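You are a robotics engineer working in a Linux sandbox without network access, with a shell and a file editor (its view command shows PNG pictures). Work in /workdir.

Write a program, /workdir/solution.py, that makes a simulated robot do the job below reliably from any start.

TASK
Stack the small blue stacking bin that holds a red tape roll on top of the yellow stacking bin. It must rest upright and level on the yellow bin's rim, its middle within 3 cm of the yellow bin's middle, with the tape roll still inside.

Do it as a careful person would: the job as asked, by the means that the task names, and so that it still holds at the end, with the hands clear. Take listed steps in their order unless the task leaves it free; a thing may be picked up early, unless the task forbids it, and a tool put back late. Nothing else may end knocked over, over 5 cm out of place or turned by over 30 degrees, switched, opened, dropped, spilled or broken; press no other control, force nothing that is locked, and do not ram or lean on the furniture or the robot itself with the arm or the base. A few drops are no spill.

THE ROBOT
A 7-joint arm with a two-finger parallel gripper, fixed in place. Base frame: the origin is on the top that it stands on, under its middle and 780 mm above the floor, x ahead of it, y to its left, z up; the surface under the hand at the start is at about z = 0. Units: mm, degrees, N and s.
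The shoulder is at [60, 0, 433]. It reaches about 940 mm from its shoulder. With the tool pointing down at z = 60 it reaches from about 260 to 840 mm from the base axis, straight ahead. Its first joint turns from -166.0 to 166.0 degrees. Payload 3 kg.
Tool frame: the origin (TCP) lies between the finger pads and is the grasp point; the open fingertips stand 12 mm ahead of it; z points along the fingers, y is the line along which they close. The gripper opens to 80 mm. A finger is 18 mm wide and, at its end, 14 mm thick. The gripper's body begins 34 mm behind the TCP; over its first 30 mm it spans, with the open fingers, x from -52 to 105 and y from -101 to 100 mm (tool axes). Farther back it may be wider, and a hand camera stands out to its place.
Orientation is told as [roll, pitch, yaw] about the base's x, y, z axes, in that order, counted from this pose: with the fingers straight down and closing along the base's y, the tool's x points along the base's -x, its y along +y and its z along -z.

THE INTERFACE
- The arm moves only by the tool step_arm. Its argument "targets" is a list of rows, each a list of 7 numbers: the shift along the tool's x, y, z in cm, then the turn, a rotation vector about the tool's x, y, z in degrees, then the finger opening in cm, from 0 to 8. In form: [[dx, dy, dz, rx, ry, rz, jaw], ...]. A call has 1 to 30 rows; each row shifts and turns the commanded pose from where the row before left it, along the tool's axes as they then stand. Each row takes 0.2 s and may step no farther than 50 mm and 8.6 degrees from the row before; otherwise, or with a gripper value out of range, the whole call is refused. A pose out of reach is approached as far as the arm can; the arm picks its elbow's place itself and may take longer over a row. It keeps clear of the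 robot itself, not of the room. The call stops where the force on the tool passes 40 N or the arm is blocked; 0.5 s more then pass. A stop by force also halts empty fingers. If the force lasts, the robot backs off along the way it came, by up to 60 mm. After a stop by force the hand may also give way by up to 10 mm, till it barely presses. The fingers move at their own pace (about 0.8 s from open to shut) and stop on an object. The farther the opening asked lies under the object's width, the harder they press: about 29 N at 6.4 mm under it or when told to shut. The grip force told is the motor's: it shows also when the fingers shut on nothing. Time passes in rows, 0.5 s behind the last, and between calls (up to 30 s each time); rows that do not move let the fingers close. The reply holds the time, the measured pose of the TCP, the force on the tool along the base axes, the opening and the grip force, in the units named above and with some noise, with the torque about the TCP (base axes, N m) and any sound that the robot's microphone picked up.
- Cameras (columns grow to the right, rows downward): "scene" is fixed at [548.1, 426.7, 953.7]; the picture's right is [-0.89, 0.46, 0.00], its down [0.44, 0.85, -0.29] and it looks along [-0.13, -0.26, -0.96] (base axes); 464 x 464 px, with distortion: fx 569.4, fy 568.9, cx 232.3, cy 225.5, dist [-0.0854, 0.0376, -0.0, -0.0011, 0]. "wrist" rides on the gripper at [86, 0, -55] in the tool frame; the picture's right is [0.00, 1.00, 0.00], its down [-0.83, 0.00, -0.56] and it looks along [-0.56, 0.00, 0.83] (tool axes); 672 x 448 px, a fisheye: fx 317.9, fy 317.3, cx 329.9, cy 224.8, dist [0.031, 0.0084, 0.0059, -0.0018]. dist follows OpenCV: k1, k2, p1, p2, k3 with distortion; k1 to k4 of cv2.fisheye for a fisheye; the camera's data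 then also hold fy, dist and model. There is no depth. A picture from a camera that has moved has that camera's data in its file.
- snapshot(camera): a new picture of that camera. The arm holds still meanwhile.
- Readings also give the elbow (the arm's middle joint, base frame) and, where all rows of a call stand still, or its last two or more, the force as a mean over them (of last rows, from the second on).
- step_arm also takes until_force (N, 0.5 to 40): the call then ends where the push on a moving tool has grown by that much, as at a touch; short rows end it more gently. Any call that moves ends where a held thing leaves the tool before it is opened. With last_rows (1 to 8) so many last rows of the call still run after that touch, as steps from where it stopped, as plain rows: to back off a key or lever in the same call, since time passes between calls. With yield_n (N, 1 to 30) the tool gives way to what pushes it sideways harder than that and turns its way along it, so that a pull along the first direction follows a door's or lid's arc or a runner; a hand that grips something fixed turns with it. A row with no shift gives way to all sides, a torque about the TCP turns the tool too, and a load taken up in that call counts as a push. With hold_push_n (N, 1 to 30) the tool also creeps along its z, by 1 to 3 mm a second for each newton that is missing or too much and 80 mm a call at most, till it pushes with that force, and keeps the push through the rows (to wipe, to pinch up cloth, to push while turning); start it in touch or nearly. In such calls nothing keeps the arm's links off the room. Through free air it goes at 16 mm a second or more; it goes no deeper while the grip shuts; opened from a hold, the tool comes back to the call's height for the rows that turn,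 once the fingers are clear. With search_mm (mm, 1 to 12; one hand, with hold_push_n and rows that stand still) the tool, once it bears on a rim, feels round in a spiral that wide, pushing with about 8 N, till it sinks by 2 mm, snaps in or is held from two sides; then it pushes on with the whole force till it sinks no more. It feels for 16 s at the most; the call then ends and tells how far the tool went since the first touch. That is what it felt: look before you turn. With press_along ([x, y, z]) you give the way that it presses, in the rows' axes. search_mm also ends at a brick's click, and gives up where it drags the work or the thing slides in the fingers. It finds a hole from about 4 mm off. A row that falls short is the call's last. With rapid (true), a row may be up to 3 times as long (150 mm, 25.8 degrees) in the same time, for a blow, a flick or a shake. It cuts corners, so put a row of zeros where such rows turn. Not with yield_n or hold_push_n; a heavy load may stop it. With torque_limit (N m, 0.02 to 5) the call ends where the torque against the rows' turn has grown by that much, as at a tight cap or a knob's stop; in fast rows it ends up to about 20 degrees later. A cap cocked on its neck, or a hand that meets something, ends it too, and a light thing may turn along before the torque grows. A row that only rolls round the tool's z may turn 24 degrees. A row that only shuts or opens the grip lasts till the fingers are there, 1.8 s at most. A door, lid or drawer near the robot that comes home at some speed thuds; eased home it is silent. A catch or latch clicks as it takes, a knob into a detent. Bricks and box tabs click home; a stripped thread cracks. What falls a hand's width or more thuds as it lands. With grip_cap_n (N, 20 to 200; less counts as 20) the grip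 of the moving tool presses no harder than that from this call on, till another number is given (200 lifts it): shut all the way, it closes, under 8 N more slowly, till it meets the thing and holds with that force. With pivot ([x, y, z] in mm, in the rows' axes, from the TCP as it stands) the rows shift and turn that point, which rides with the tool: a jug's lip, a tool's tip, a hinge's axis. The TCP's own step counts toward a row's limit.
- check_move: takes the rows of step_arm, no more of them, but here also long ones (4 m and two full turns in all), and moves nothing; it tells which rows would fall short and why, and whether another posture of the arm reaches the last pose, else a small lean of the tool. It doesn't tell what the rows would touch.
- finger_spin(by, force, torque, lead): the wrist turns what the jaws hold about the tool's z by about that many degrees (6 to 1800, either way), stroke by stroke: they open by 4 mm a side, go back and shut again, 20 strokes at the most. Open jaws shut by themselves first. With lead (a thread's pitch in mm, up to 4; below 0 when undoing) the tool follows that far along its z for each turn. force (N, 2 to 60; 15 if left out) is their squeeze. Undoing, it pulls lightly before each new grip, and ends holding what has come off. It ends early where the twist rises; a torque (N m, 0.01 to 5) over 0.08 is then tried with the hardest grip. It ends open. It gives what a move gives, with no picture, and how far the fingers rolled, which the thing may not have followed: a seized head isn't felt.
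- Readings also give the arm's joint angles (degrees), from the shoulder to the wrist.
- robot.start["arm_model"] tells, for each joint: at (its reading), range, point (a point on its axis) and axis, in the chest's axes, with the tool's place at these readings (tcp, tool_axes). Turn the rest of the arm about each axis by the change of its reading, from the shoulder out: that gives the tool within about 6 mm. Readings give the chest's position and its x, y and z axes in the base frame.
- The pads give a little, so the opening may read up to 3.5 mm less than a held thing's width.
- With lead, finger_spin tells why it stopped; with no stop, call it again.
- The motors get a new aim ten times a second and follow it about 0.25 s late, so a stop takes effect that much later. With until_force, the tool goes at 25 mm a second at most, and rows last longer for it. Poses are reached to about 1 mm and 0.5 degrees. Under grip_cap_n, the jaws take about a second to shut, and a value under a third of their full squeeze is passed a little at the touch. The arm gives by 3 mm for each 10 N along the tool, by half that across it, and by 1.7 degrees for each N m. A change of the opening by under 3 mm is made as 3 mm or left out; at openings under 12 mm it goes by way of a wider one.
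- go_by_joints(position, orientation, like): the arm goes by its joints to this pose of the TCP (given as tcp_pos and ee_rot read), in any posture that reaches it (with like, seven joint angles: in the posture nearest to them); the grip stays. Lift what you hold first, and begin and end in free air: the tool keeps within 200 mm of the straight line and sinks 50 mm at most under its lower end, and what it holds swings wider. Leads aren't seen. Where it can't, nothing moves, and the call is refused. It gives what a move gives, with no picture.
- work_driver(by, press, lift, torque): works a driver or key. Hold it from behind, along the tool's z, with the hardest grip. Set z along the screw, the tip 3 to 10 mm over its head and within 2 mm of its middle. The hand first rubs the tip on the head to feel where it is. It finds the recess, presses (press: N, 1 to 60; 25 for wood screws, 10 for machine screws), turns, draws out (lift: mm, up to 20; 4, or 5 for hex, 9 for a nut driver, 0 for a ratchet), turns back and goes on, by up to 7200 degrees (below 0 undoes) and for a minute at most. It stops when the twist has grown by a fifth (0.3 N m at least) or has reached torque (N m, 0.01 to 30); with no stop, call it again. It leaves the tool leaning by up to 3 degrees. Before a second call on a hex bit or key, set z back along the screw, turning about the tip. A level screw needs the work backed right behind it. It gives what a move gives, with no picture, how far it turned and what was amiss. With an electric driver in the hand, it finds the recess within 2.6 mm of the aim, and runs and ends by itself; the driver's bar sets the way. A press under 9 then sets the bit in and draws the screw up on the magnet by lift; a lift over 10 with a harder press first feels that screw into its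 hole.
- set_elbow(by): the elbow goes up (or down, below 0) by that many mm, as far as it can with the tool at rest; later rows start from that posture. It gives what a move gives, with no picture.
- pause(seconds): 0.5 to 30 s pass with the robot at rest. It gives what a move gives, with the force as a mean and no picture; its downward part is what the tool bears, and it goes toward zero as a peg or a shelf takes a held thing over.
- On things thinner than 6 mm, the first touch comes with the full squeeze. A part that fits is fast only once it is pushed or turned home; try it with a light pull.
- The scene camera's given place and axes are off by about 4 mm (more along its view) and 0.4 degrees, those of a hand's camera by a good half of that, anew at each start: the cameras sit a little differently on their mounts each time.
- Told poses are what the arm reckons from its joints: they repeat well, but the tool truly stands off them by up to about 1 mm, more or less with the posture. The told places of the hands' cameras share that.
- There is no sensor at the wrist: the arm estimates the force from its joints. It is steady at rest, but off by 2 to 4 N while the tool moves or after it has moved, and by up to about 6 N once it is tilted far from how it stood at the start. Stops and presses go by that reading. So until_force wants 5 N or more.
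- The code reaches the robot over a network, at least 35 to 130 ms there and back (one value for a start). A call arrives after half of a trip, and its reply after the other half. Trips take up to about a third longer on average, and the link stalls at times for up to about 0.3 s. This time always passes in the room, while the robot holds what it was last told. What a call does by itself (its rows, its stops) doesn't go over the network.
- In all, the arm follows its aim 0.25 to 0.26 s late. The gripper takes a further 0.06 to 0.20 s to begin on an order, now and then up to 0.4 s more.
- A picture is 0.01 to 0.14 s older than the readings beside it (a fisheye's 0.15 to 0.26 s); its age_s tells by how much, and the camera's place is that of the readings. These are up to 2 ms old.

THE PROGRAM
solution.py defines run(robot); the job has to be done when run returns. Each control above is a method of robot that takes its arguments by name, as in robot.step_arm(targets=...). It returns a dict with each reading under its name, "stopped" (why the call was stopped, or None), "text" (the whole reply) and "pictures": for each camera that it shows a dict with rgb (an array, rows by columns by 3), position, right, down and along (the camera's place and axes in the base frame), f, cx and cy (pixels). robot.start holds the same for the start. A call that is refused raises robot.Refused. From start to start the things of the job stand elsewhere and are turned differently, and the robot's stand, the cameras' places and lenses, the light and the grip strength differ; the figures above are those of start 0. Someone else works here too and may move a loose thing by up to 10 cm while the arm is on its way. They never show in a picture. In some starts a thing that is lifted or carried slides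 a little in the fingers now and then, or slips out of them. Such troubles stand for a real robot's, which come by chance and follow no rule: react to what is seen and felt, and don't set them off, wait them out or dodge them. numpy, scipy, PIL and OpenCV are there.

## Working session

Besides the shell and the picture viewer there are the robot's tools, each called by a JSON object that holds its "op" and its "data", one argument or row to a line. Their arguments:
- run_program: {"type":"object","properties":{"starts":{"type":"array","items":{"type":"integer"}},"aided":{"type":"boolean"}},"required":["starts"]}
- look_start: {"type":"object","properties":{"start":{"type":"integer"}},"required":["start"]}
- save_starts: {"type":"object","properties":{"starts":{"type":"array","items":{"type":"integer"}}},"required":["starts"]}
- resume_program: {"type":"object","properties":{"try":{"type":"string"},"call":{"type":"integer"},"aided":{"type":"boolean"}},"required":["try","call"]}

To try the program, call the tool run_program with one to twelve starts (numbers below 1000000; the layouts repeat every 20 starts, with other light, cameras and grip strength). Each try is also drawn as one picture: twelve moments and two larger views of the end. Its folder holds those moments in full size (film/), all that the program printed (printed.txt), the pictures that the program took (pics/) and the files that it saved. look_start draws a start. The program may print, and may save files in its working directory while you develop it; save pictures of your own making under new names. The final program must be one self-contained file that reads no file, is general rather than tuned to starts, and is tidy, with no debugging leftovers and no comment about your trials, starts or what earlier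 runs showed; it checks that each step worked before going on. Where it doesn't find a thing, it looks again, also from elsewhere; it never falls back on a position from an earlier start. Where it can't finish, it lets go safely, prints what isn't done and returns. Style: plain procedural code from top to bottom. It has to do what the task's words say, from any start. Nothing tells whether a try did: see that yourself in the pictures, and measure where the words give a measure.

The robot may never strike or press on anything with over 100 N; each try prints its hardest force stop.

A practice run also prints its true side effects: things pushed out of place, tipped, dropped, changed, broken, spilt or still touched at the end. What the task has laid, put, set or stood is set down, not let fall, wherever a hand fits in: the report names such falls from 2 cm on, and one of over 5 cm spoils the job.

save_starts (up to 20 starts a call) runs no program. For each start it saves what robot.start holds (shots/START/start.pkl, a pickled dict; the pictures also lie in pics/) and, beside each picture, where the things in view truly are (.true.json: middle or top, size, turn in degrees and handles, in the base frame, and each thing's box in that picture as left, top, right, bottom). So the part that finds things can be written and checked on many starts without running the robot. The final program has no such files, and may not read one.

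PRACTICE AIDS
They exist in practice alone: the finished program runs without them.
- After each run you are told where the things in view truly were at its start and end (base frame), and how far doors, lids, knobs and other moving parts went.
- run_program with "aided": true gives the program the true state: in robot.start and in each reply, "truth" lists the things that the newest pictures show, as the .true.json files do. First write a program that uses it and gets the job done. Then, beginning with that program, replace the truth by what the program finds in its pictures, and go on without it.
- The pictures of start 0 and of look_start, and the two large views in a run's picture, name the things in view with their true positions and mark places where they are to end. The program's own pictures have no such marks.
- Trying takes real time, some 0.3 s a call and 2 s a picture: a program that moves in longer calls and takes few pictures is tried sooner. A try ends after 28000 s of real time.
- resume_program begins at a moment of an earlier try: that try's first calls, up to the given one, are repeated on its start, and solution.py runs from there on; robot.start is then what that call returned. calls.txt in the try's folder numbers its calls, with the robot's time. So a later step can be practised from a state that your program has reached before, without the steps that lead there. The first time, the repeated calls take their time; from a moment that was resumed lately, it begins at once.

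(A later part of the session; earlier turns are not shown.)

View /workdir/pics/e1.png

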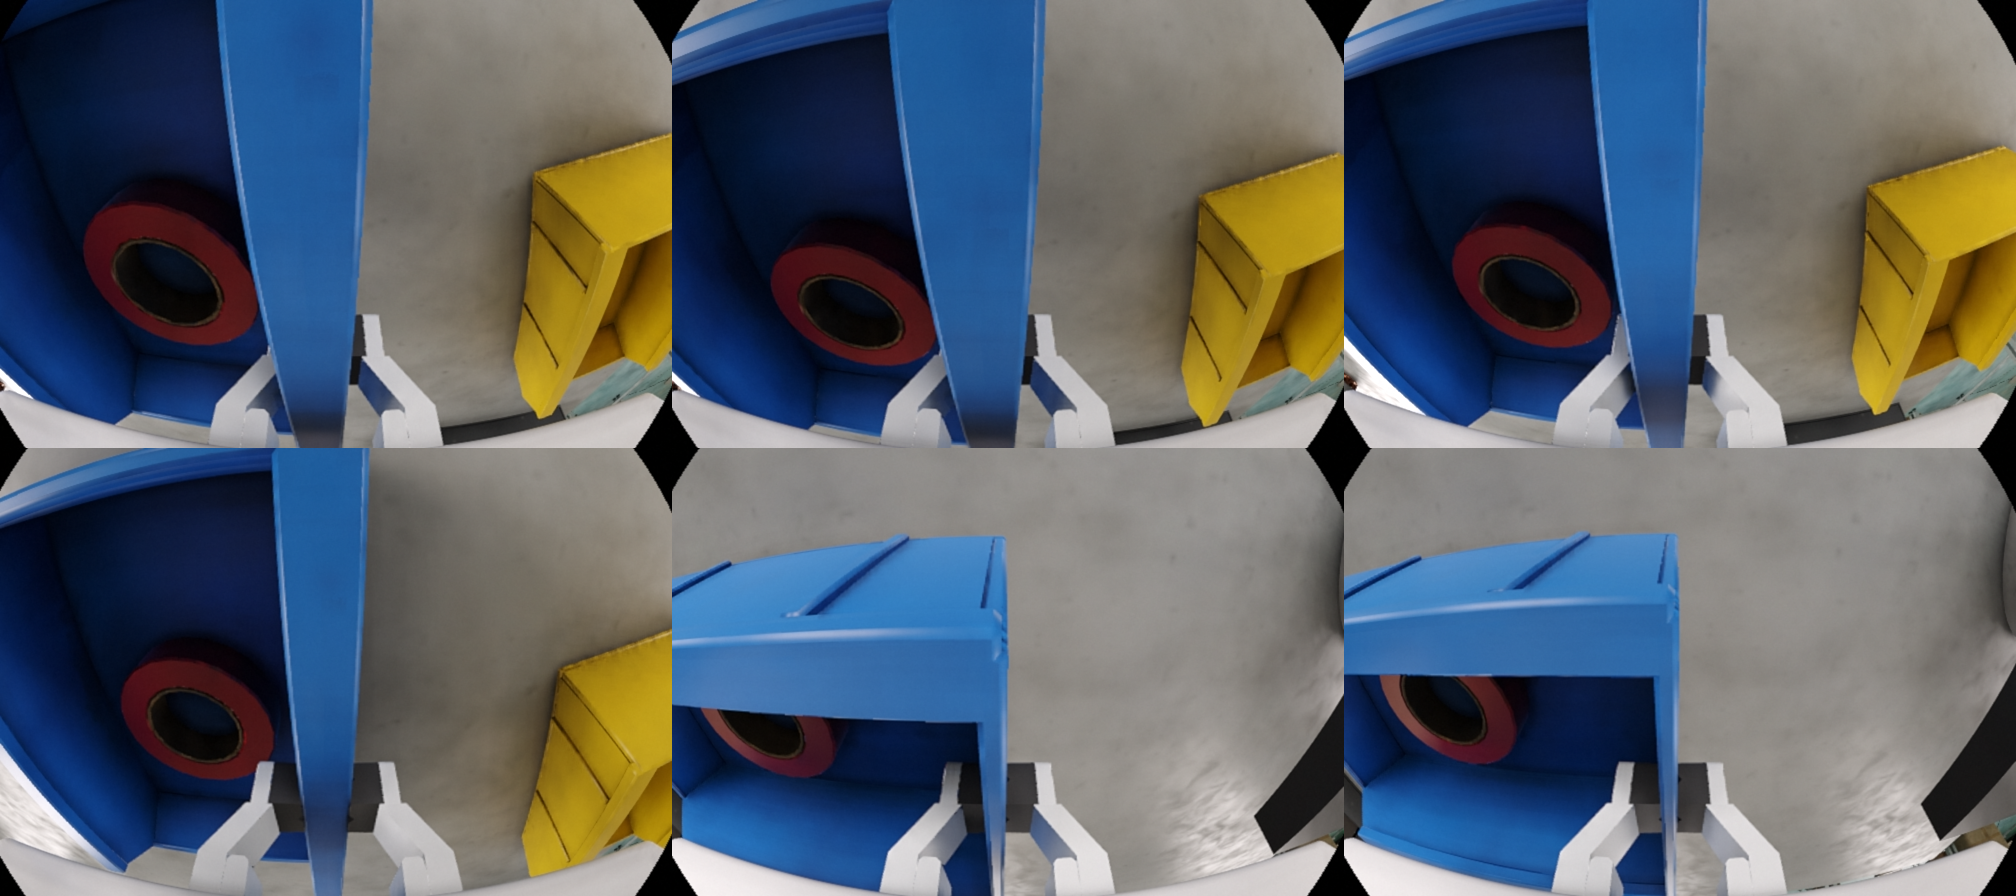

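```bash
cd /workdir; cat > c1.py <<'E'
from cam import *; import pickle
S=[pickle.load(open(f'shots/{i}/start.pkl','rb')) for i in range(20)]
def balanced(rgb):
    im=cv2.GaussianBlur(rgb.astype(np.float32),(0,0),0.7)
    px=im.reshape(-1,3)[::7]; hi=px.max(1); lo=px.min(1)
    grey=px[(hi>50)&(hi<245)&(hi-lo<0.25*hi)]
    m=np.median(grey/grey.mean(1,keepdims=True),0)
    return im/m,m,np.median(grey.mean(1))
out=[]
for i,s in enumerate(S):
    for c in ('scene','wrist'):
        im,m,g=balanced(s['pictures'][c]['rgb'])
        hsv=cv2.cvtColor(im/255,cv2.COLOR_RGB2HSV)
        H,Sa,V=[hsv[...,k] for k in range(3)]
        b=(H>195)&(H<245)&(Sa>.4)&(V>.05); y=(H>25)&(H<70)&(Sa>.45)&(V>.12); r=((H>335)|(H<12))&(Sa>.45)&(V>.08)
        print(i,c,m.round(2),int(g),np.percentile(H[b],[2,50,98]).round() if b.any() else 0,np.percentile(H[y],[2,50,98]).round() if y.any() else 0)
        o=(s['pictures'][c]['rgb'][...,::-1]//2).copy(); o[b]=(255,120,0); o[y]=(0,255,255); o[r]=(0,0,255)
        out.append(o)
cv2.imwrite('pics/seg_s.png',np.vstack([np.hstack([cv2.resize(o,(340,340)) for o in out[0::2][r*5:r*5+5]]) for r in range(4)]))
cv2.imwrite('pics/seg_w.png',np.vstack([np.hstack([cv2.resize(o,(360,240)) for o in out[1::2][r*5:r*5+5]]) for r in range(4)]))
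E
python3 c1.py
```

```text
0 scene [1.02 1.02 0.96] 135 [211. 218. 224.] [36. 41. 49.]
0 wrist [1.02 1.04 0.95] 102 [214. 220. 226.] [33. 40. 47.]
1 scene [1.01 1.01 0.98] 143 [211. 219. 225.] [35. 40. 49.]
1 wrist [0.99 1.02 1.  ] 133 [210. 219. 227.] [35. 47. 50.]
2 scene [1.01 1.02 0.97] 120 [212. 221. 226.] [34. 38. 48.]
2 wrist [1.03 1.01 0.97] 119 [213. 219. 227.] [33. 40. 49.]
3 scene [1.02 1.02 0.96] 141 [208. 220. 225.] [33. 39. 52.]
3 wrist [1.02 1.02 0.96] 122 [205. 217. 226.] [32. 50. 53.]
4 scene [1.01 1.01 0.98] 124 [213. 220. 226.] [35. 39. 48.]
4 wrist [1.01 1.01 0.98] 108 [214. 217. 223.] [36. 45. 48.]
5 scene [0.97 1.02 1.01] 124 [211. 220. 225.] [36. 40. 49.]
5 wrist [1.   1.01 0.99] 120 [212. 218. 226.] [36. 40. 48.]
6 scene [1.   1.01 0.99] 146 [211. 219. 224.] [36. 41. 49.]
6 wrist [0.97 1.02 1.01] 118 [213. 217. 224.] [36. 40. 47.]
7 scene [1.01 1.02 0.97] 137 [211. 219. 227.] [34. 42. 51.]
7 wrist [1.01 1.02 0.98] 123 [211. 216. 225.] [34. 41. 48.]
8 scene [1.03 1.01 0.96] 116 [213. 220. 228.] [36. 41. 48.]
8 wrist [1.02 1.02 0.96] 100 [216. 220. 228.] [34. 38. 47.]
9 scene [0.99 1.03 0.97] 140 [210. 218. 224.] [36. 41. 49.]
9 wrist [1.01 1.02 0.97] 135 [211. 216. 222.] [33. 47. 49.]
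10 scene [0.91 1.02 1.07] 148 [207. 219. 225.] [36. 41. 50.]
10 wrist [0.94 1.02 1.04] 125 [210. 213. 225.] [35. 44. 48.]
11 scene [0.96 1.04 1.01] 135 [211. 219. 224.] [35. 40. 48.]
11 wrist [0.97 1.04 1.  ] 131 [213. 218. 223.] [36. 39. 47.]
12 scene [1.02 1.01 0.97] 124 [212. 218. 224.] [36. 41. 48.]
12 wrist [0.97 1.03 1.  ] 99 [213. 219. 225.] [34. 44. 48.]
13 scene [1.05 1.   0.94] 114 [213. 220. 227.] [35. 40. 51.]
13 wrist [1.   1.01 0.99] 146 [212. 218. 225.] [29. 48. 50.]
14 scene [0.99 1.01 1.  ] 145 [209. 220. 227.] [36. 42. 50.]
14 wrist [0.98 1.02 1.01] 134 [211. 216. 225.] [35. 41. 50.]
15 scene [1.04 1.01 0.96] 124 [209. 222. 226.] [33. 41. 51.]
15 wrist [1.   1.01 0.99] 121 [210. 219. 226.] [32. 38. 49.]
16 scene [1.02 1.01 0.97] 205 [204. 218. 226.] [33. 40. 60.]
16 wrist [1.01 1.01 0.98] 124 [206. 215. 223.] [30. 47. 51.]
17 scene [1.1  1.01 0.89] 121 [212. 221. 228.] [35. 44. 51.]
17 wrist [1.04 1.02 0.94] 93 [214. 219. 226.] [35. 46. 49.]
18 scene [1.03 1.01 0.97] 133 [211. 219. 226.] [34. 41. 50.]
18 wrist [1.05 1.   0.95] 125 [210. 218. 225.] [26. 47. 51.]
19 scene [0.98 1.   1.02] 132 [212. 219. 227.] [35. 40. 48.]
19 wrist [0.95 1.01 1.04] 121 [212. 218. 227.] [35. 42. 47.]
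```

View /workdir/pics/seg_s.png

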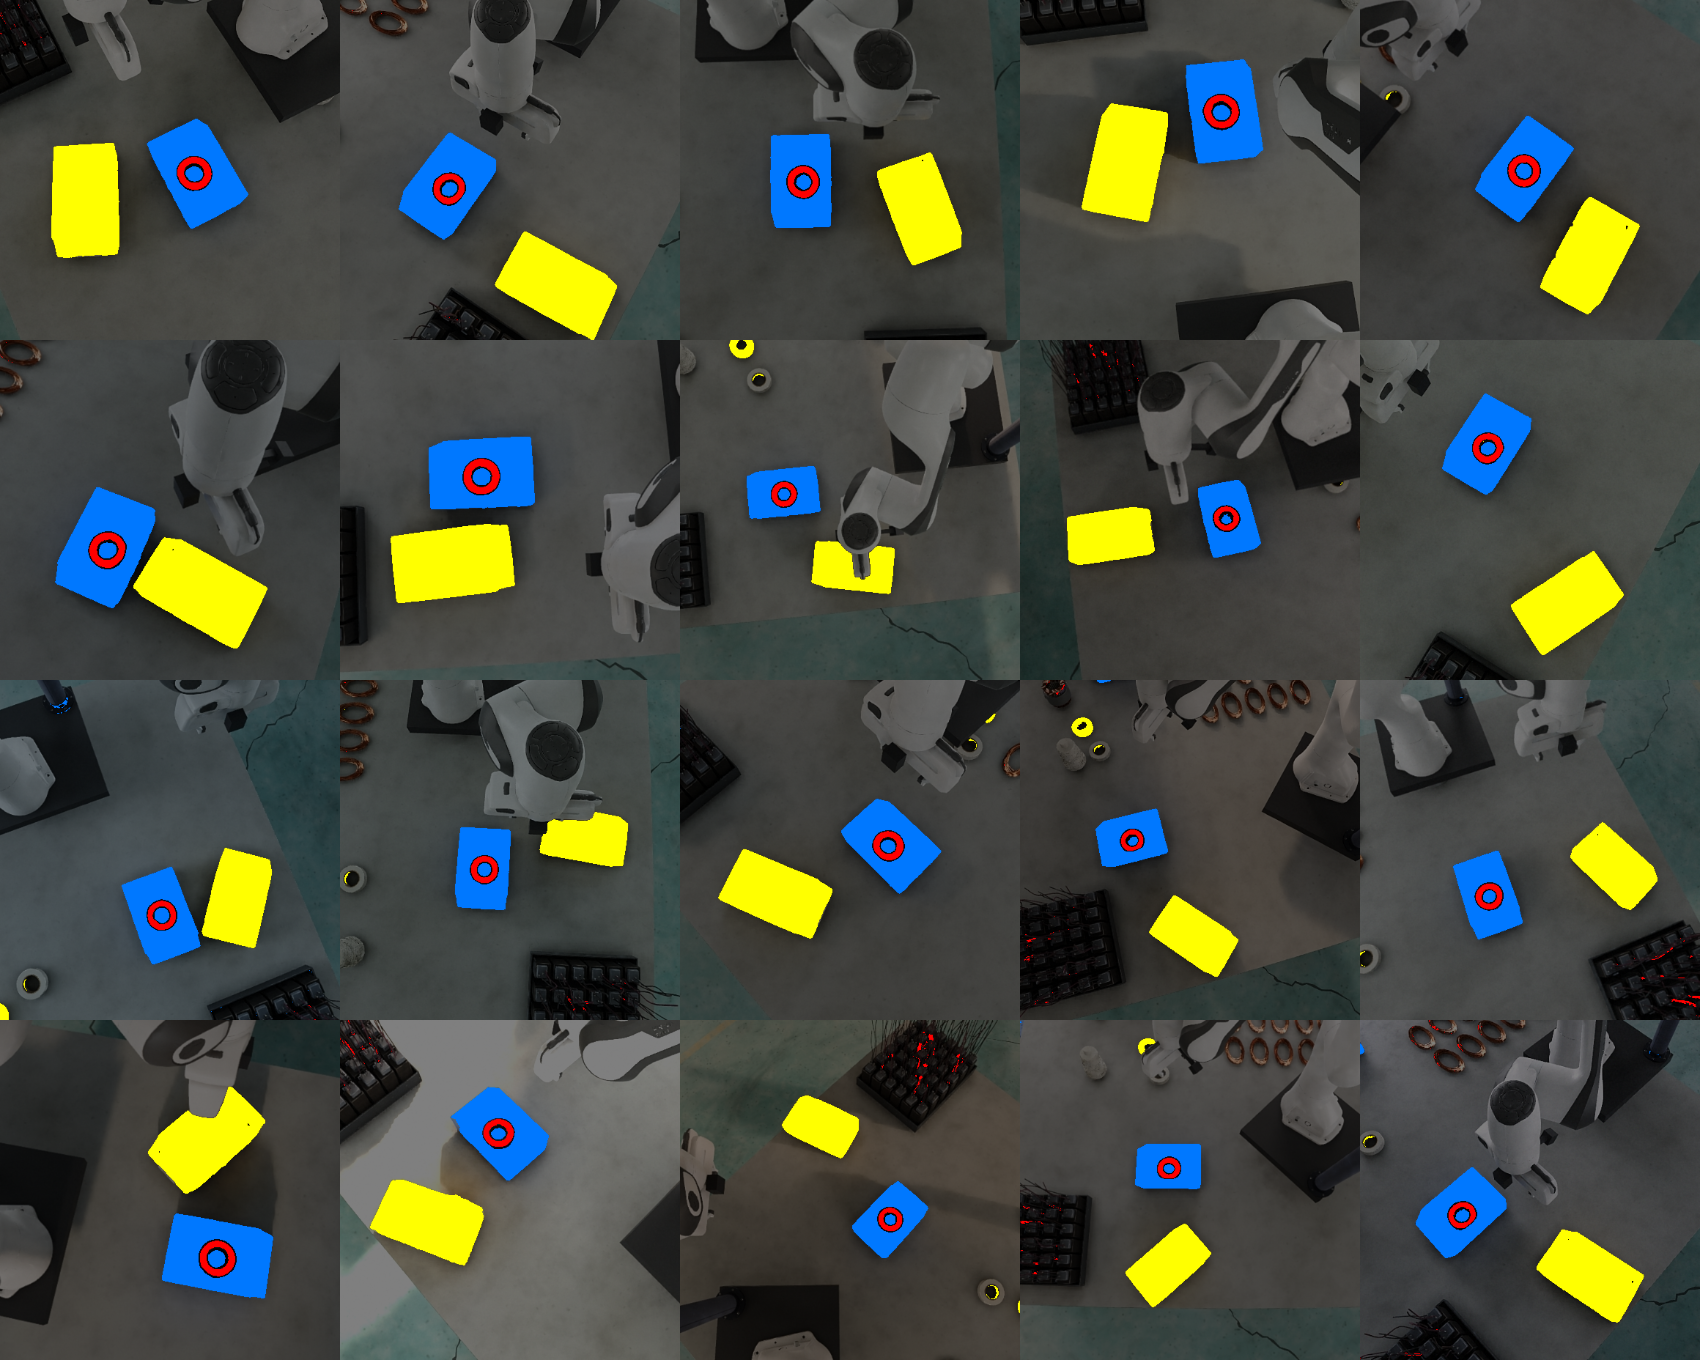

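View /workdir/pics/seg_w.png

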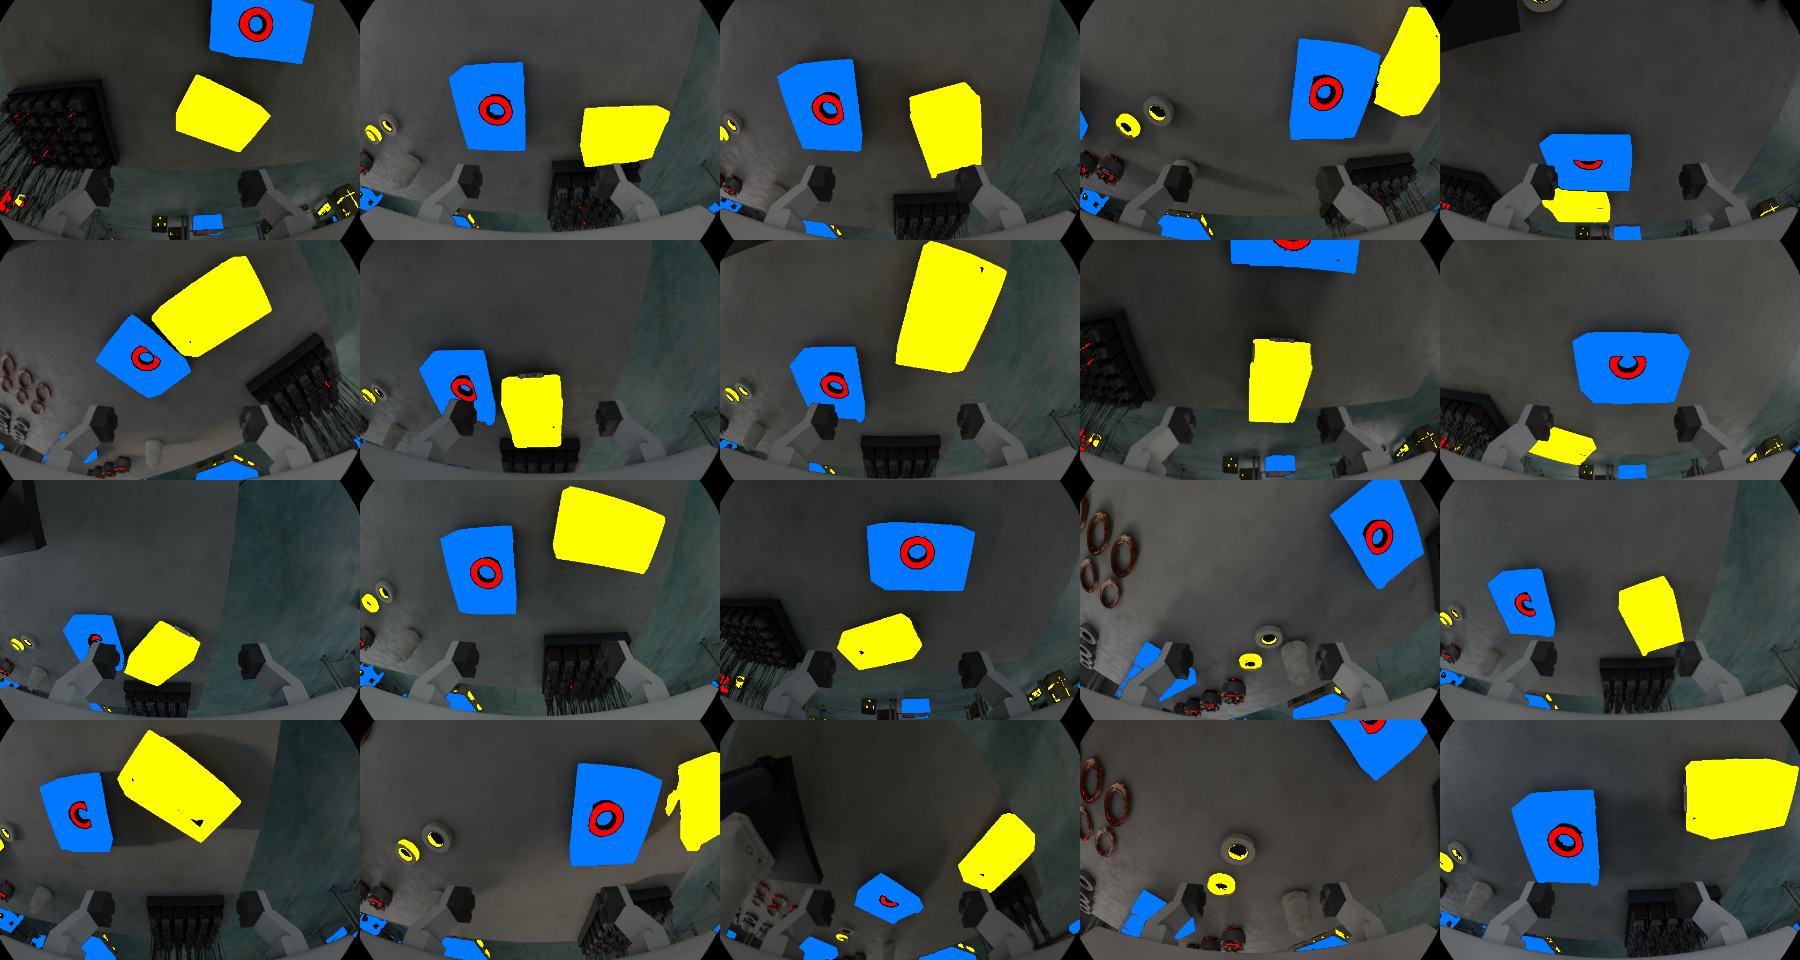

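```bash
cd /workdir; cat > vis.py <<'E'
import itertools

import cv2
import numpy as np
from scipy.ndimage import map_coordinates
from scipy.spatial.transform import Rotation

# A bin's frame: origin under its middle, x across, y from the low front to the back, z up.
HEIGHT = 75.0
UP = np.array([0.0, 0.0, 1.0])


def bin_corners(half_width, half_length):
    side = [(half_width, half_length, HEIGHT), (half_width, 34 - half_length, HEIGHT),
            (half_width - 3, -half_length, 40), (half_width - 3, 18 - half_length, 0),
            (half_width - 3, half_length, 0)]
    return np.array([(s * x, y, z) for s in (-1, 1) for x, y, z in side], float)


CORNERS = {"blue": bin_corners(70, 110), "yellow": bin_corners(68, 120)}
PAIRS = np.array(list(itertools.combinations(range(10), 2)))


def pose(position=(0, 0, 0), yaw=0.0):
    T = np.eye(4)
    T[:3, :3] = Rotation.from_euler("z", yaw, degrees=True).as_matrix()
    T[:3, 3] = position
    return T


def apply(T, points):
    return np.asarray(points, float) @ T[:3, :3].T + T[:3, 3]


def wrap(angle):
    return (angle + 180) % 360 - 180


def yaw_of(T):
    return np.degrees(np.arctan2(T[1, 0] - T[0, 1], T[0, 0] + T[1, 1]))


def tilt_of(T):
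    return np.degrees(np.arccos(np.clip(T[2, 2], -1, 1)))


def middle(T):
    return apply(T, [0, 0, HEIGHT / 2])


def project(pic, points):
    d = np.asarray(points, float) - pic["position"]
    x, y, z = d @ pic["right"], d @ pic["down"], d @ pic["along"]
    k = pic["dist"]
    if pic["model"] == "fisheye":
        r = np.maximum(np.hypot(x, y), 1e-9)
        a = np.minimum(np.arctan2(r, z), 1.6)
        scale = a * np.polyval([k[3], k[2], k[1], k[0], 1], a * a) / r
        u, v = x * scale, y * scale
    else:
        x, y = x / np.maximum(z, 1), y / np.maximum(z, 1)
        r2 = np.minimum(x * x + y * y, 1.0)
        scale = np.polyval([k[4], k[1], k[0], 1], r2)
        u = x * scale + 2 * k[2] * x * y + k[3] * (r2 + 2 * x * x)
        v = y * scale + 2 * k[3] * x * y + k[2] * (r2 + 2 * y * y)
    return np.stack([pic["f"] * u + pic["cx"], pic["fy"] * v + pic["cy"]], -1)


def rays(pic, pixels):
    K = np.array([[pic["f"], 0, pic["cx"]], [0, pic["fy"], pic["cy"]], [0, 0, 1]])
    undistort = cv2.fisheye.undistortPoints if pic["model"] == "fisheye" else cv2.undistortPoints
    n = undistort(np.asarray(pixels, float).reshape(-1, 1, 2), K, np.asarray(pic["dist"], float)).reshape(-1, 2)
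    d = n[:, :1] * pic["right"] + n[:, 1:] * pic["down"] + pic["along"]
    return d / np.linalg.norm(d, axis=1, keepdims=True)


def at_height(pic, directions, z):
    return pic["position"] + directions * ((z - pic["position"][2]) / np.minimum(directions[:, 2:], -1e-3))


def sample(image, pixels):
    return map_coordinates(image, [pixels[..., 1], pixels[..., 0]], order=1, mode="nearest")


def in_view(pic, pixels, margin=4):
    h, w = pic["rgb"].shape[:2]
    u, v = pixels[..., 0], pixels[..., 1]
    inside = (u > margin) & (u < w - 1 - margin) & (v > margin) & (v < h - 1 - margin)
    if pic["model"] == "fisheye":
        inside &= np.hypot(u - pic["cx"], v - pic["cy"]) < 1.05 * pic["f"]
    return inside


def prepare(pic):
    """The picture with its colour cast taken out and a mask for each colour of the job."""
    image = cv2.GaussianBlur(pic["rgb"].astype(np.float32), (0, 0), 0.7)
    some = image.reshape(-1, 3)[::7]
    high, low = some.max(1), some.min(1)
    grey = some[(high > 40) & (high < 245) & (high - low < 0.28 * high)]
    if len(grey) > 500:
        image /= np.median(grey / grey.mean(1, keepdims=True), 0)
    hue, sat, val = cv2.split(cv2.cvtColor(image / 255, cv2.COLOR_RGB2HSV))
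    masks = {"blue": (hue > 195) & (hue < 245) & (sat > 0.4) & (val > 0.05),
             "yellow": (hue > 25) & (hue < 70) & (sat > 0.5) & (val > 0.12),
             "red": ((hue > 325) | (hue < 12)) & (sat > 0.45) & (val > 0.06)}
    masks = {name: cv2.morphologyEx(m.astype(np.uint8), cv2.MORPH_OPEN, np.ones((2, 2), np.uint8))
             for name, m in masks.items()}
    return {**pic, "image": image, "masks": masks}


def blobs(pic, colour):
    """Patches of a colour: each with its place, its area in mm^2 and the rays to its sharp outline."""
    r, g, b = cv2.split(pic["image"])
    strength = b - r if colour == "blue" else (r + g) / 2 - b
    mask = pic["masks"][colour] | (pic["masks"]["red"] if colour == "blue" else 0)
    mask = cv2.morphologyEx(mask, cv2.MORPH_CLOSE, np.ones((3, 3), np.uint8))
    found = []
    for contour in cv2.findContours(mask, cv2.RETR_EXTERNAL, cv2.CHAIN_APPROX_NONE)[0]:
        if cv2.contourArea(contour) < 150:
            continue
        points = contour[:, 0].astype(float)
        flat = at_height(pic, rays(pic, points), 55)[:, :2]
        moments = cv2.moments(flat.astype(np.float32))
        if moments["m00"] < 200 or np.ptp(flat, axis=0).max() > 3000:
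            continue
        tangent = np.roll(points, -3, 0) - np.roll(points, 3, 0)
        outward = np.c_[-tangent[:, 1], tangent[:, 0]] / np.maximum(np.hypot(*tangent.T), 1e-6)[:, None]
        offsets = np.arange(-3.5, 3.1, 0.5)
        profile = sample(strength, points[:, None] + offsets[:, None] * outward[:, None])
        fall = np.maximum(-np.diff(profile, axis=1), 0)
        weight = fall ** 3 + 1e-9
        edge = points + (weight @ (offsets[1:] - 0.25) / weight.sum(1))[:, None] * outward
        sharp = in_view(pic, edge) & (fall.max(1) > 0.06 * np.abs(profile[:, 0]) + 1)
        if colour == "yellow":
            sharp &= sample(pic["masks"]["blue"].astype(np.float32), edge + 4 * outward) < 0.3
        if sharp.sum() > 10:
            found.append({"place": np.array([moments["m10"], moments["m01"]]) / moments["m00"],
                          "area": moments["m00"], "contour": contour, "rays": rays(pic, edge[sharp][::3])})
    return found


def outline_error(T, corners, views):
    """How many pixels each outline ray passes outside (+) or inside (-) of the bin's hull."""
    errors = []
    for pic, directions in views:
        v = apply(T, corners) - pic["position"]
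        normals = np.cross(v[PAIRS[:, 0]], v[PAIRS[:, 1]])
        normals /= np.maximum(np.linalg.norm(normals, axis=1, keepdims=True), 1e-9)
        normals = np.vstack([normals, -normals])
        normals = normals[(normals @ v.T).max(1) < 1e-6]
        errors.append((directions @ normals.T).max(1) * pic["f"] if len(normals) else np.full(len(directions), -99.0))
    return np.concatenate(errors)


def nudged(T, change):
    """T shifted (mm) and turned about its middle (rotation vector, 1 = 0.01 rad)."""
    turn = Rotation.from_rotvec(change[3:] / 100).as_matrix()
    centre = middle(T)
    result = np.eye(4)
    result[:3, :3] = turn @ T[:3, :3]
    result[:3, 3] = centre + turn @ (T[:3, 3] - centre) + change[:3]
    return result


def fit_outline(T, corners, views, free, scales=(30, 15, 8, 4, 2, 1.5)):
    """Moves the bin until its hull fits the outlines. Outline inside the hull counts little: it may be hidden there."""
    for scale in scales:
        for _ in range(3):
            error = outline_error(T, corners, views)
            J = np.stack([outline_error(nudged(T, 0.1 * np.eye(6)[k]), corners, views) - error for k in free], 1) / 0.1
            weight = 1 / (1 + (error / scale) ** 2)
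            weight = np.where(error < 0, weight ** 2, weight)
            H = J.T @ (J * weight[:, None])
            change = np.zeros(6)
            change[free] = -np.linalg.solve(H + 0.05 * np.eye(len(free)), J.T @ (weight * error))
            T = nudged(T, change * min(1, 40 / (np.abs(change).max() + 1e-9)))
    error = outline_error(T, corners, views)
    cost = np.mean(np.where(error < 0, 1 - 1 / (1 + (error / 2) ** 2), np.log1p((error / 2) ** 2)))
    return {"pose": T, "cost": cost, "matched": np.mean(np.abs(error) < 2.5), "outside": np.mean(error > 4),
            "doubt": 1 / np.sqrt(np.linalg.eigvalsh(H)[0] + 1e-6)}
E
cat > t1.py <<'E'
from vis import *; import pickle, json, time
def truth(i):
    T={}
    for t in json.load(open(f'shots/{i}/pics/000_scene.true.json'))['things']:
        if 'bin' in t['name']: T['blue' if t['name']=='parts bin' else 'yellow']=pose([*t['centre'][:2],0],t['yaw'])
    return T
for i in range(20):
    s=pickle.load(open(f'shots/{i}/start.pkl','rb')); T=truth(i)
    for cam in ('scene','wrist'):
        pic=prepare(s['pictures'][cam]); line=f'{i:2d} {cam}'
        for c in ('blue','yellow'):
            t0=time.time()
            B=[b for b in blobs(pic,c) if np.linalg.norm(b['place']-T[c][:2,3])<150]
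            if not B: line+=' | none'; continue
            b=max(B,key=lambda b:b['area']); v=[(pic,np.vstack([b['rays'] for b in B]))]
            F=sorted([fit_outline(pose([*b['place'],0],y),CORNERS[c],v,[0,1,5]) for y in range(0,360,45)],key=lambda f:f['cost'])
            f=F[0]; e=np.linalg.inv(T[c])@f['pose']
            o=[g['cost'] for g in F if abs(wrap(yaw_of(g['pose'])-yaw_of(f['pose'])))>30]
            f6=fit_outline(f['pose'],CORNERS[c],v,list(range(6)),(4,2,1.5))
            line+=f" | {b['area']/1000:4.0f} {e[0,3]:5.1f} {e[1,3]:5.1f} {yaw_of(e):6.1f} c{f['cost']:.2f}/{min(o):.2f} m{f['matched']:.2f} d{f['doubt']:.2f} z{f6['pose'][2,3]:5.1f} t{tilt_of(f6['pose']):4.1f} {time.time()-t0:.1f}s"
        print(line)
E
python3 t1.py
```

```text
 0 scene |   33   6.0  -3.1    0.0 c0.05/0.23 m1.00 d0.31 z  8.5 t 2.1 0.4s |   36  -8.1  -2.4    0.1 c0.08/0.55 m1.00 d0.26 z  7.2 t 2.1 0.4s
 0 wrist |   33  -1.0  -2.1   -0.2 c0.05/0.16 m1.00 d0.60 z  7.5 t 9.3 0.3s |   39  -1.7  -0.0    0.1 c0.01/0.08 m1.00 d0.50 z  8.9 t 0.7 0.3s
 1 scene |   36  -1.4   1.6    0.2 c0.06/0.55 m1.00 d0.37 z  7.7 t 1.5 0.3s |   33   3.0  -1.0    0.0 c0.04/0.11 m1.00 d0.29 z  4.8 t 1.2 0.3s
 1 wrist |   32   3.5  -6.3    0.1 c0.01/0.07 m1.00 d0.38 z  4.3 t 1.0 0.5s |   43  -5.3   1.9   -0.3 c0.01/0.05 m1.00 d0.37 z -0.1 t 0.8 0.4s
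 2 scene |   32  -2.1   5.7   -0.2 c0.04/0.33 m1.00 d0.31 z  7.9 t 0.8 0.5s |   34  -0.4   5.0   -0.5 c0.04/0.13 m1.00 d0.30 z  0.8 t 1.4 0.3s
 2 wrist |   36  -1.2  -1.2    0.4 c0.01/0.08 m1.00 d0.36 z 10.3 t 1.8 0.3s |   36  -1.3  -0.8   -0.1 c0.05/0.11 m1.00 d0.55 z  7.4 t 3.5 0.3s
 3 scene |   32  -4.8   3.0   -0.2 c0.03/0.23 m1.00 d0.29 z  4.7 t 1.1 0.6s |   34  -4.8   1.0   -0.0 c0.04/0.23 m1.00 d0.25 z  4.7 t 1.9 0.4s
 3 wrist |   35  -2.7   2.1   -0.4 c0.01/0.10 m1.00 d0.40 z  5.5 t 4.1 0.3s |   41   0.0 -34.2   -0.2 c0.00/0.00 m1.00 d1000.00 z -0.0 t 0.0 0.3s
 4 scene |   33  -7.6  -2.5    0.1 c0.09/0.54 m1.00 d0.34 z 11.1 t 0.3 0.4s |   34  -6.7  -1.7   -0.3 c0.07/0.21 m1.00 d0.30 z  7.2 t 2.3 0.5s
 4 wrist |   42  -5.4   1.4    1.4 c0.27/0.41 m0.75 d0.70 z -5.9 t 3.7 0.4s |   51 -31.7  43.7 -175.9 c0.55/0.55 m0.51 d2.89 z 15.6 t19.4 0.3s
 5 scene |   35 -10.3   4.1    0.4 c0.11/0.66 m1.00 d0.29 z  9.7 t 0.7 0.7s |   34  -5.7 -10.4    0.7 c0.11/0.15 m1.00 d0.28 z  1.2 t 3.3 0.4s
 5 wrist |   37   0.0   0.6   -0.2 c0.02/0.03 m1.00 d0.50 z -5.3 t 1.1 0.3s |   37  -0.8  -2.4    0.2 c0.02/0.05 m1.00 d0.72 z -4.2 t 2.3 0.3s
 6 scene |   32  -3.9   0.5   -0.4 c0.10/0.19 m1.00 d0.30 z 11.7 t 4.0 0.3s |   34   3.0  -1.3   -0.4 c0.05/0.53 m1.00 d0.23 z  3.8 t 0.3 0.3s
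 6 wrist |   29   5.2   3.2   -0.1 c0.01/0.08 m1.00 d0.58 z -2.2 t 1.3 0.3s |   43  -0.7   0.7   -0.5 c0.24/0.36 m0.97 d0.81 z  1.9 t11.1 0.3s
 7 scene |   31   3.1   0.8   -0.1 c0.02/0.14 m1.00 d0.47 z -1.1 t 1.7 0.3s |   26   3.3   0.6   -0.3 c0.30/0.34 m0.72 d0.41 z -2.0 t 3.1 0.3s
 7 wrist |   32   0.8   0.7    0.0 c0.07/0.14 m0.94 d0.61 z  3.1 t 1.2 0.3s |   35  -1.2  -1.5   -0.2 c0.01/0.03 m1.00 d0.49 z -5.4 t 1.5 0.3s
 8 scene |   32  -0.0   0.3   -0.1 c0.03/0.20 m1.00 d0.48 z -3.8 t 1.3 0.3s |   36  -0.4  -4.2    0.3 c0.05/0.29 m1.00 d0.44 z -2.6 t 1.9 0.3s
 8 wrist |   12   1.3  -0.5   -1.2 c0.09/0.13 m1.00 d0.83 z 13.4 t18.2 0.3s |   40  -0.2  -0.2    0.8 c0.04/0.22 m0.97 d0.45 z  4.6 t 0.8 0.3s
 9 scene |   35   6.5   2.3   -0.1 c0.06/0.47 m1.00 d0.39 z  6.2 t 1.1 0.5s |   33  -5.2  -3.4   -0.3 c0.05/0.08 m1.00 d0.31 z  3.5 t 2.2 0.4s
 9 wrist |   40  -1.0  -5.5    0.1 c0.07/0.29 m1.00 d0.38 z  1.6 t 2.3 0.3s |   50  19.0   3.0   65.1 c0.61/0.63 m0.45 d1.78 z 14.9 t14.2 0.3s
10 scene |   32  -1.7   3.7   -0.2 c0.12/0.18 m1.00 d0.37 z 12.6 t 0.7 0.3s |   34   1.1  -2.7    0.4 c0.10/0.10 m1.00 d0.37 z  2.4 t 3.8 0.3s
10 wrist |   26  42.8  39.2   89.8 c0.30/0.32 m0.74 d1.09 z  1.8 t 2.4 0.3s |   48  -2.2  -3.1    0.7 c0.12/0.25 m0.99 d0.93 z 26.5 t 7.4 0.2s
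11 scene |   32  -0.6  -2.8    0.2 c0.04/0.37 m1.00 d0.38 z  6.7 t 0.7 0.2s |   29  -1.2  -0.4    0.2 c0.25/0.33 m0.75 d0.50 z-12.8 t 6.0 0.3s
11 wrist |   33   3.1   3.0    0.3 c0.01/0.07 m1.00 d0.42 z 10.9 t 1.6 0.3s |   33   4.4  -0.6    0.4 c0.06/0.12 m0.97 d0.38 z -8.3 t 1.9 0.3s
12 scene |   34  10.4  -9.4   -0.1 c0.03/0.25 m1.00 d0.40 z  5.1 t 1.3 0.2s |   35  -5.9  12.0    0.2 c0.05/0.46 m1.00 d0.31 z  5.1 t 3.1 0.3s
12 wrist |   36   1.4  -0.2   -0.2 c0.08/0.17 m1.00 d0.40 z  6.4 t 3.7 0.3s |   50  -5.3   1.9    0.1 c0.00/0.05 m1.00 d0.80 z -0.2 t 0.5 0.3s
13 scene |   34   5.9  -2.7    0.2 c0.02/0.18 m1.00 d0.55 z  3.2 t 3.2 0.3s |   33  -4.3  -3.8    0.3 c0.02/0.06 m1.00 d0.44 z -3.2 t 3.2 0.3s
13 wrist |   36  -1.4   3.4   -0.2 c0.01/0.01 m1.00 d0.49 z  0.0 t 0.6 0.3s | none
14 scene |   33   1.6  -0.9    0.0 c0.03/0.35 m1.00 d0.40 z  3.6 t 2.7 0.4s |   38   2.4  -0.9   -0.2 c0.03/0.21 m1.00 d0.51 z -0.5 t 1.7 0.3s
14 wrist |   38   6.5   1.9    0.2 c0.01/0.04 m1.00 d0.67 z -7.8 t 1.8 0.3s |   34   3.2   2.4    0.0 c0.02/0.09 m1.00 d0.72 z  3.4 t 1.9 0.3s
15 scene |   31   0.8   2.5   -0.1 c0.02/0.22 m1.00 d0.26 z  3.3 t 1.1 0.2s |   32  -1.5  -3.1    0.1 c0.26/0.54 m0.77 d0.36 z -7.9 t 4.2 0.3s
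15 wrist |   39  -3.0  -5.4    0.8 c0.02/0.07 m1.00 d0.50 z 12.4 t 1.0 0.3s |   37   4.3  -1.0   -0.0 c0.06/0.13 m1.00 d0.37 z 24.5 t 3.9 0.3s
16 scene |   34   4.9 -10.2   -0.1 c0.07/0.27 m0.96 d0.46 z  3.4 t 1.1 0.3s |   33   1.5 -11.6    0.3 c0.05/0.20 m1.00 d0.30 z  6.9 t 0.6 0.3s
16 wrist |   35  -0.6   0.8    0.2 c0.02/0.10 m1.00 d0.40 z  4.8 t 2.9 0.3s |   34   3.1  19.0  179.6 c0.01/0.01 m1.00 d1.46 z -0.8 t 1.9 0.3s
17 scene |   32  -5.7  -4.7   -0.0 c0.06/0.15 m1.00 d0.57 z 12.9 t 2.8 0.3s |   39  -2.5   4.3    0.6 c0.01/0.15 m1.00 d0.58 z -0.2 t 1.2 0.3s
17 wrist |   45  -2.0  -1.7   -0.3 c0.02/0.02 m1.00 d0.89 z -7.0 t 1.5 0.3s |   53  -6.9   2.2   -0.1 c0.01/0.06 m1.00 d0.47 z -1.4 t 6.2 0.3s
18 scene |   33   1.7  -2.4   -0.4 c0.02/0.15 m1.00 d0.56 z -1.5 t 1.0 0.2s |   33   2.4   1.6   -0.6 c0.02/0.11 m1.00 d0.46 z -2.0 t 2.4 0.2s
18 wrist |   13  -0.6  47.9 -179.8 c0.01/0.01 m1.00 d1000.00 z  0.0 t 0.0 0.3s | none
19 scene |   35   7.4   2.1   -0.5 c0.05/0.30 m1.00 d0.49 z -5.3 t 0.7 0.3s |   34   1.8   3.9   -0.6 c0.17/0.24 m0.94 d0.47 z -6.5 t 4.2 0.2s
19 wrist |   34  -0.5   2.9    0.2 c0.02/0.10 m1.00 d0.38 z  6.4 t 1.1 0.3s |   42  -3.1  -5.5   -0.1 c0.03/0.03 m0.98 d0.39 z  3.3 t 9.9 0.3s
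```

```bash
cd /workdir; cat > t2.py <<'E'
from vis import *; import pickle, json
from scipy.optimize import least_squares
S=[prepare(s['pictures']['wrist']) for s in pickle.load(open('runs/002_start2/explore.pkl','rb'))]
S+=[prepare(pickle.load(open('shots/2/start.pkl','rb'))['pictures']['wrist'])]
S4=pickle.load(open('runs/004_start2/explore.pkl','rb'))
T={'blue':pose([445,120,0],90),'yellow':pose([518,406,0],109)}
V={c:[] for c in T}
for p in S:
    for c in T:
        B=[b for b in blobs(p,c) if np.linalg.norm(b['place']-T[c][:2,3])<170]
        if B:
            r=np.vstack([b['rays'] for b in B]); e=outline_error(T[c],CORNERS[c],[(p,r)])
            if (abs(e)<14).sum()>10: V[c].append((p,r[abs(e)<14]))
def corners(q):
    hw,hl,yf,wl,yl,zl,wb,yb,yk,wk=q
    side=[(hw,hl,75),(hw,yf,75),(wl,yl,zl),(wb,yb,0),(wk,yk,0)]
    return np.array([(s*x,y,z) for s in(-1,1) for x,y,z in side])
def cam(p,d):
    R=np.c_[p['right'],p['down'],p['along']]; R2=R@Rotation.from_rotvec(d[3:]/1000).as_matrix()
    return {**p,'position':p['position']+R@d[:3]},R2@R.T
def res(x):
    out=[]
    for c,q in (('blue',x[6:16]),('yellow',x[16:26])):
        for p,r in V[c]:
            p2,M=cam(p,x[:6]); out.append(outline_error(T[c],corners(q),[(p2,r@M.T)]))
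    return np.concatenate(out+[x[:6]*0.05])
x0=np.r_[np.zeros(6),70,110,-76,67,-110,40,67,-92,110,67.1,68,120,-86,65,-120,40,65,-102,120,65.1]
r=least_squares(res,x0,loss='cauchy',f_scale=1.0,diff_step=None,x_scale=1)
np.set_printoptions(precision=1,suppress=True)
print(r.x[:6]);print(r.x[6:16]);print(r.x[16:]);print(np.percentile(res(r.x),[5,25,50,75,95]),np.percentile(res(x0),[5,25,50,75,95]))
E
python3 t2.py
```

```text
[-0.3 -2.1  1.  -5.8  6.3  1.3]
[  69.7  108.6  -62.3   67.5 -111.2   36.7   68.1  -84.7  108.3   66.7]
[  66.6  119.7  -81.9   63.9 -126.    31.3   65.3  -93.3  119.    64.2]
[-2.1 -0.4 -0.   0.3  1.5] [-3.1 -0.9  0.1  1.9  2.8]
```

```bash
cd /workdir; cat >> t2.py <<'E'
ims=[]
for p in [S[i] for i in (1,2,5,8,9,11,13,6,12)]:
    im=cv2.resize(p['rgb'][...,::-1].copy(),None,fx=1,fy=1)
    p2,M=cam(p,r.x[:6]); p2={**p2,**{k:M@p[k] for k in('right','down','along')}}
    for c in T:
        C=apply(T[c],CORNERS[c])
        E=[(i+s,(i+1)%5+s) for i in range(5) for s in (0,5)]+[(i,i+5) for i in (0,2,3,4)]
        for a,b in E:
            uv=project(p2,np.linspace(C[a],C[b],40))
            cv2.polylines(im,[(uv*16).astype(np.int32)],False,(0,0,255),1,cv2.LINE_AA,4)
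    ims.append(im)
cv2.imwrite('pics/e1.png',np.vstack([np.hstack(ims[i:i+3]) for i in (0,3,6)]))
E
python3 t2.py
```

```text
[-0.3 -2.1  1.  -5.8  6.3  1.3]
[  69.7  108.6  -62.3   67.5 -111.2   36.7   68.1  -84.7  108.3   66.7]
[  66.6  119.7  -81.9   63.9 -126.    31.3   65.3  -93.3  119.    64.2]
[-2.1 -0.4 -0.   0.3  1.5] [-3.1 -0.9  0.1  1.9  2.8]
```

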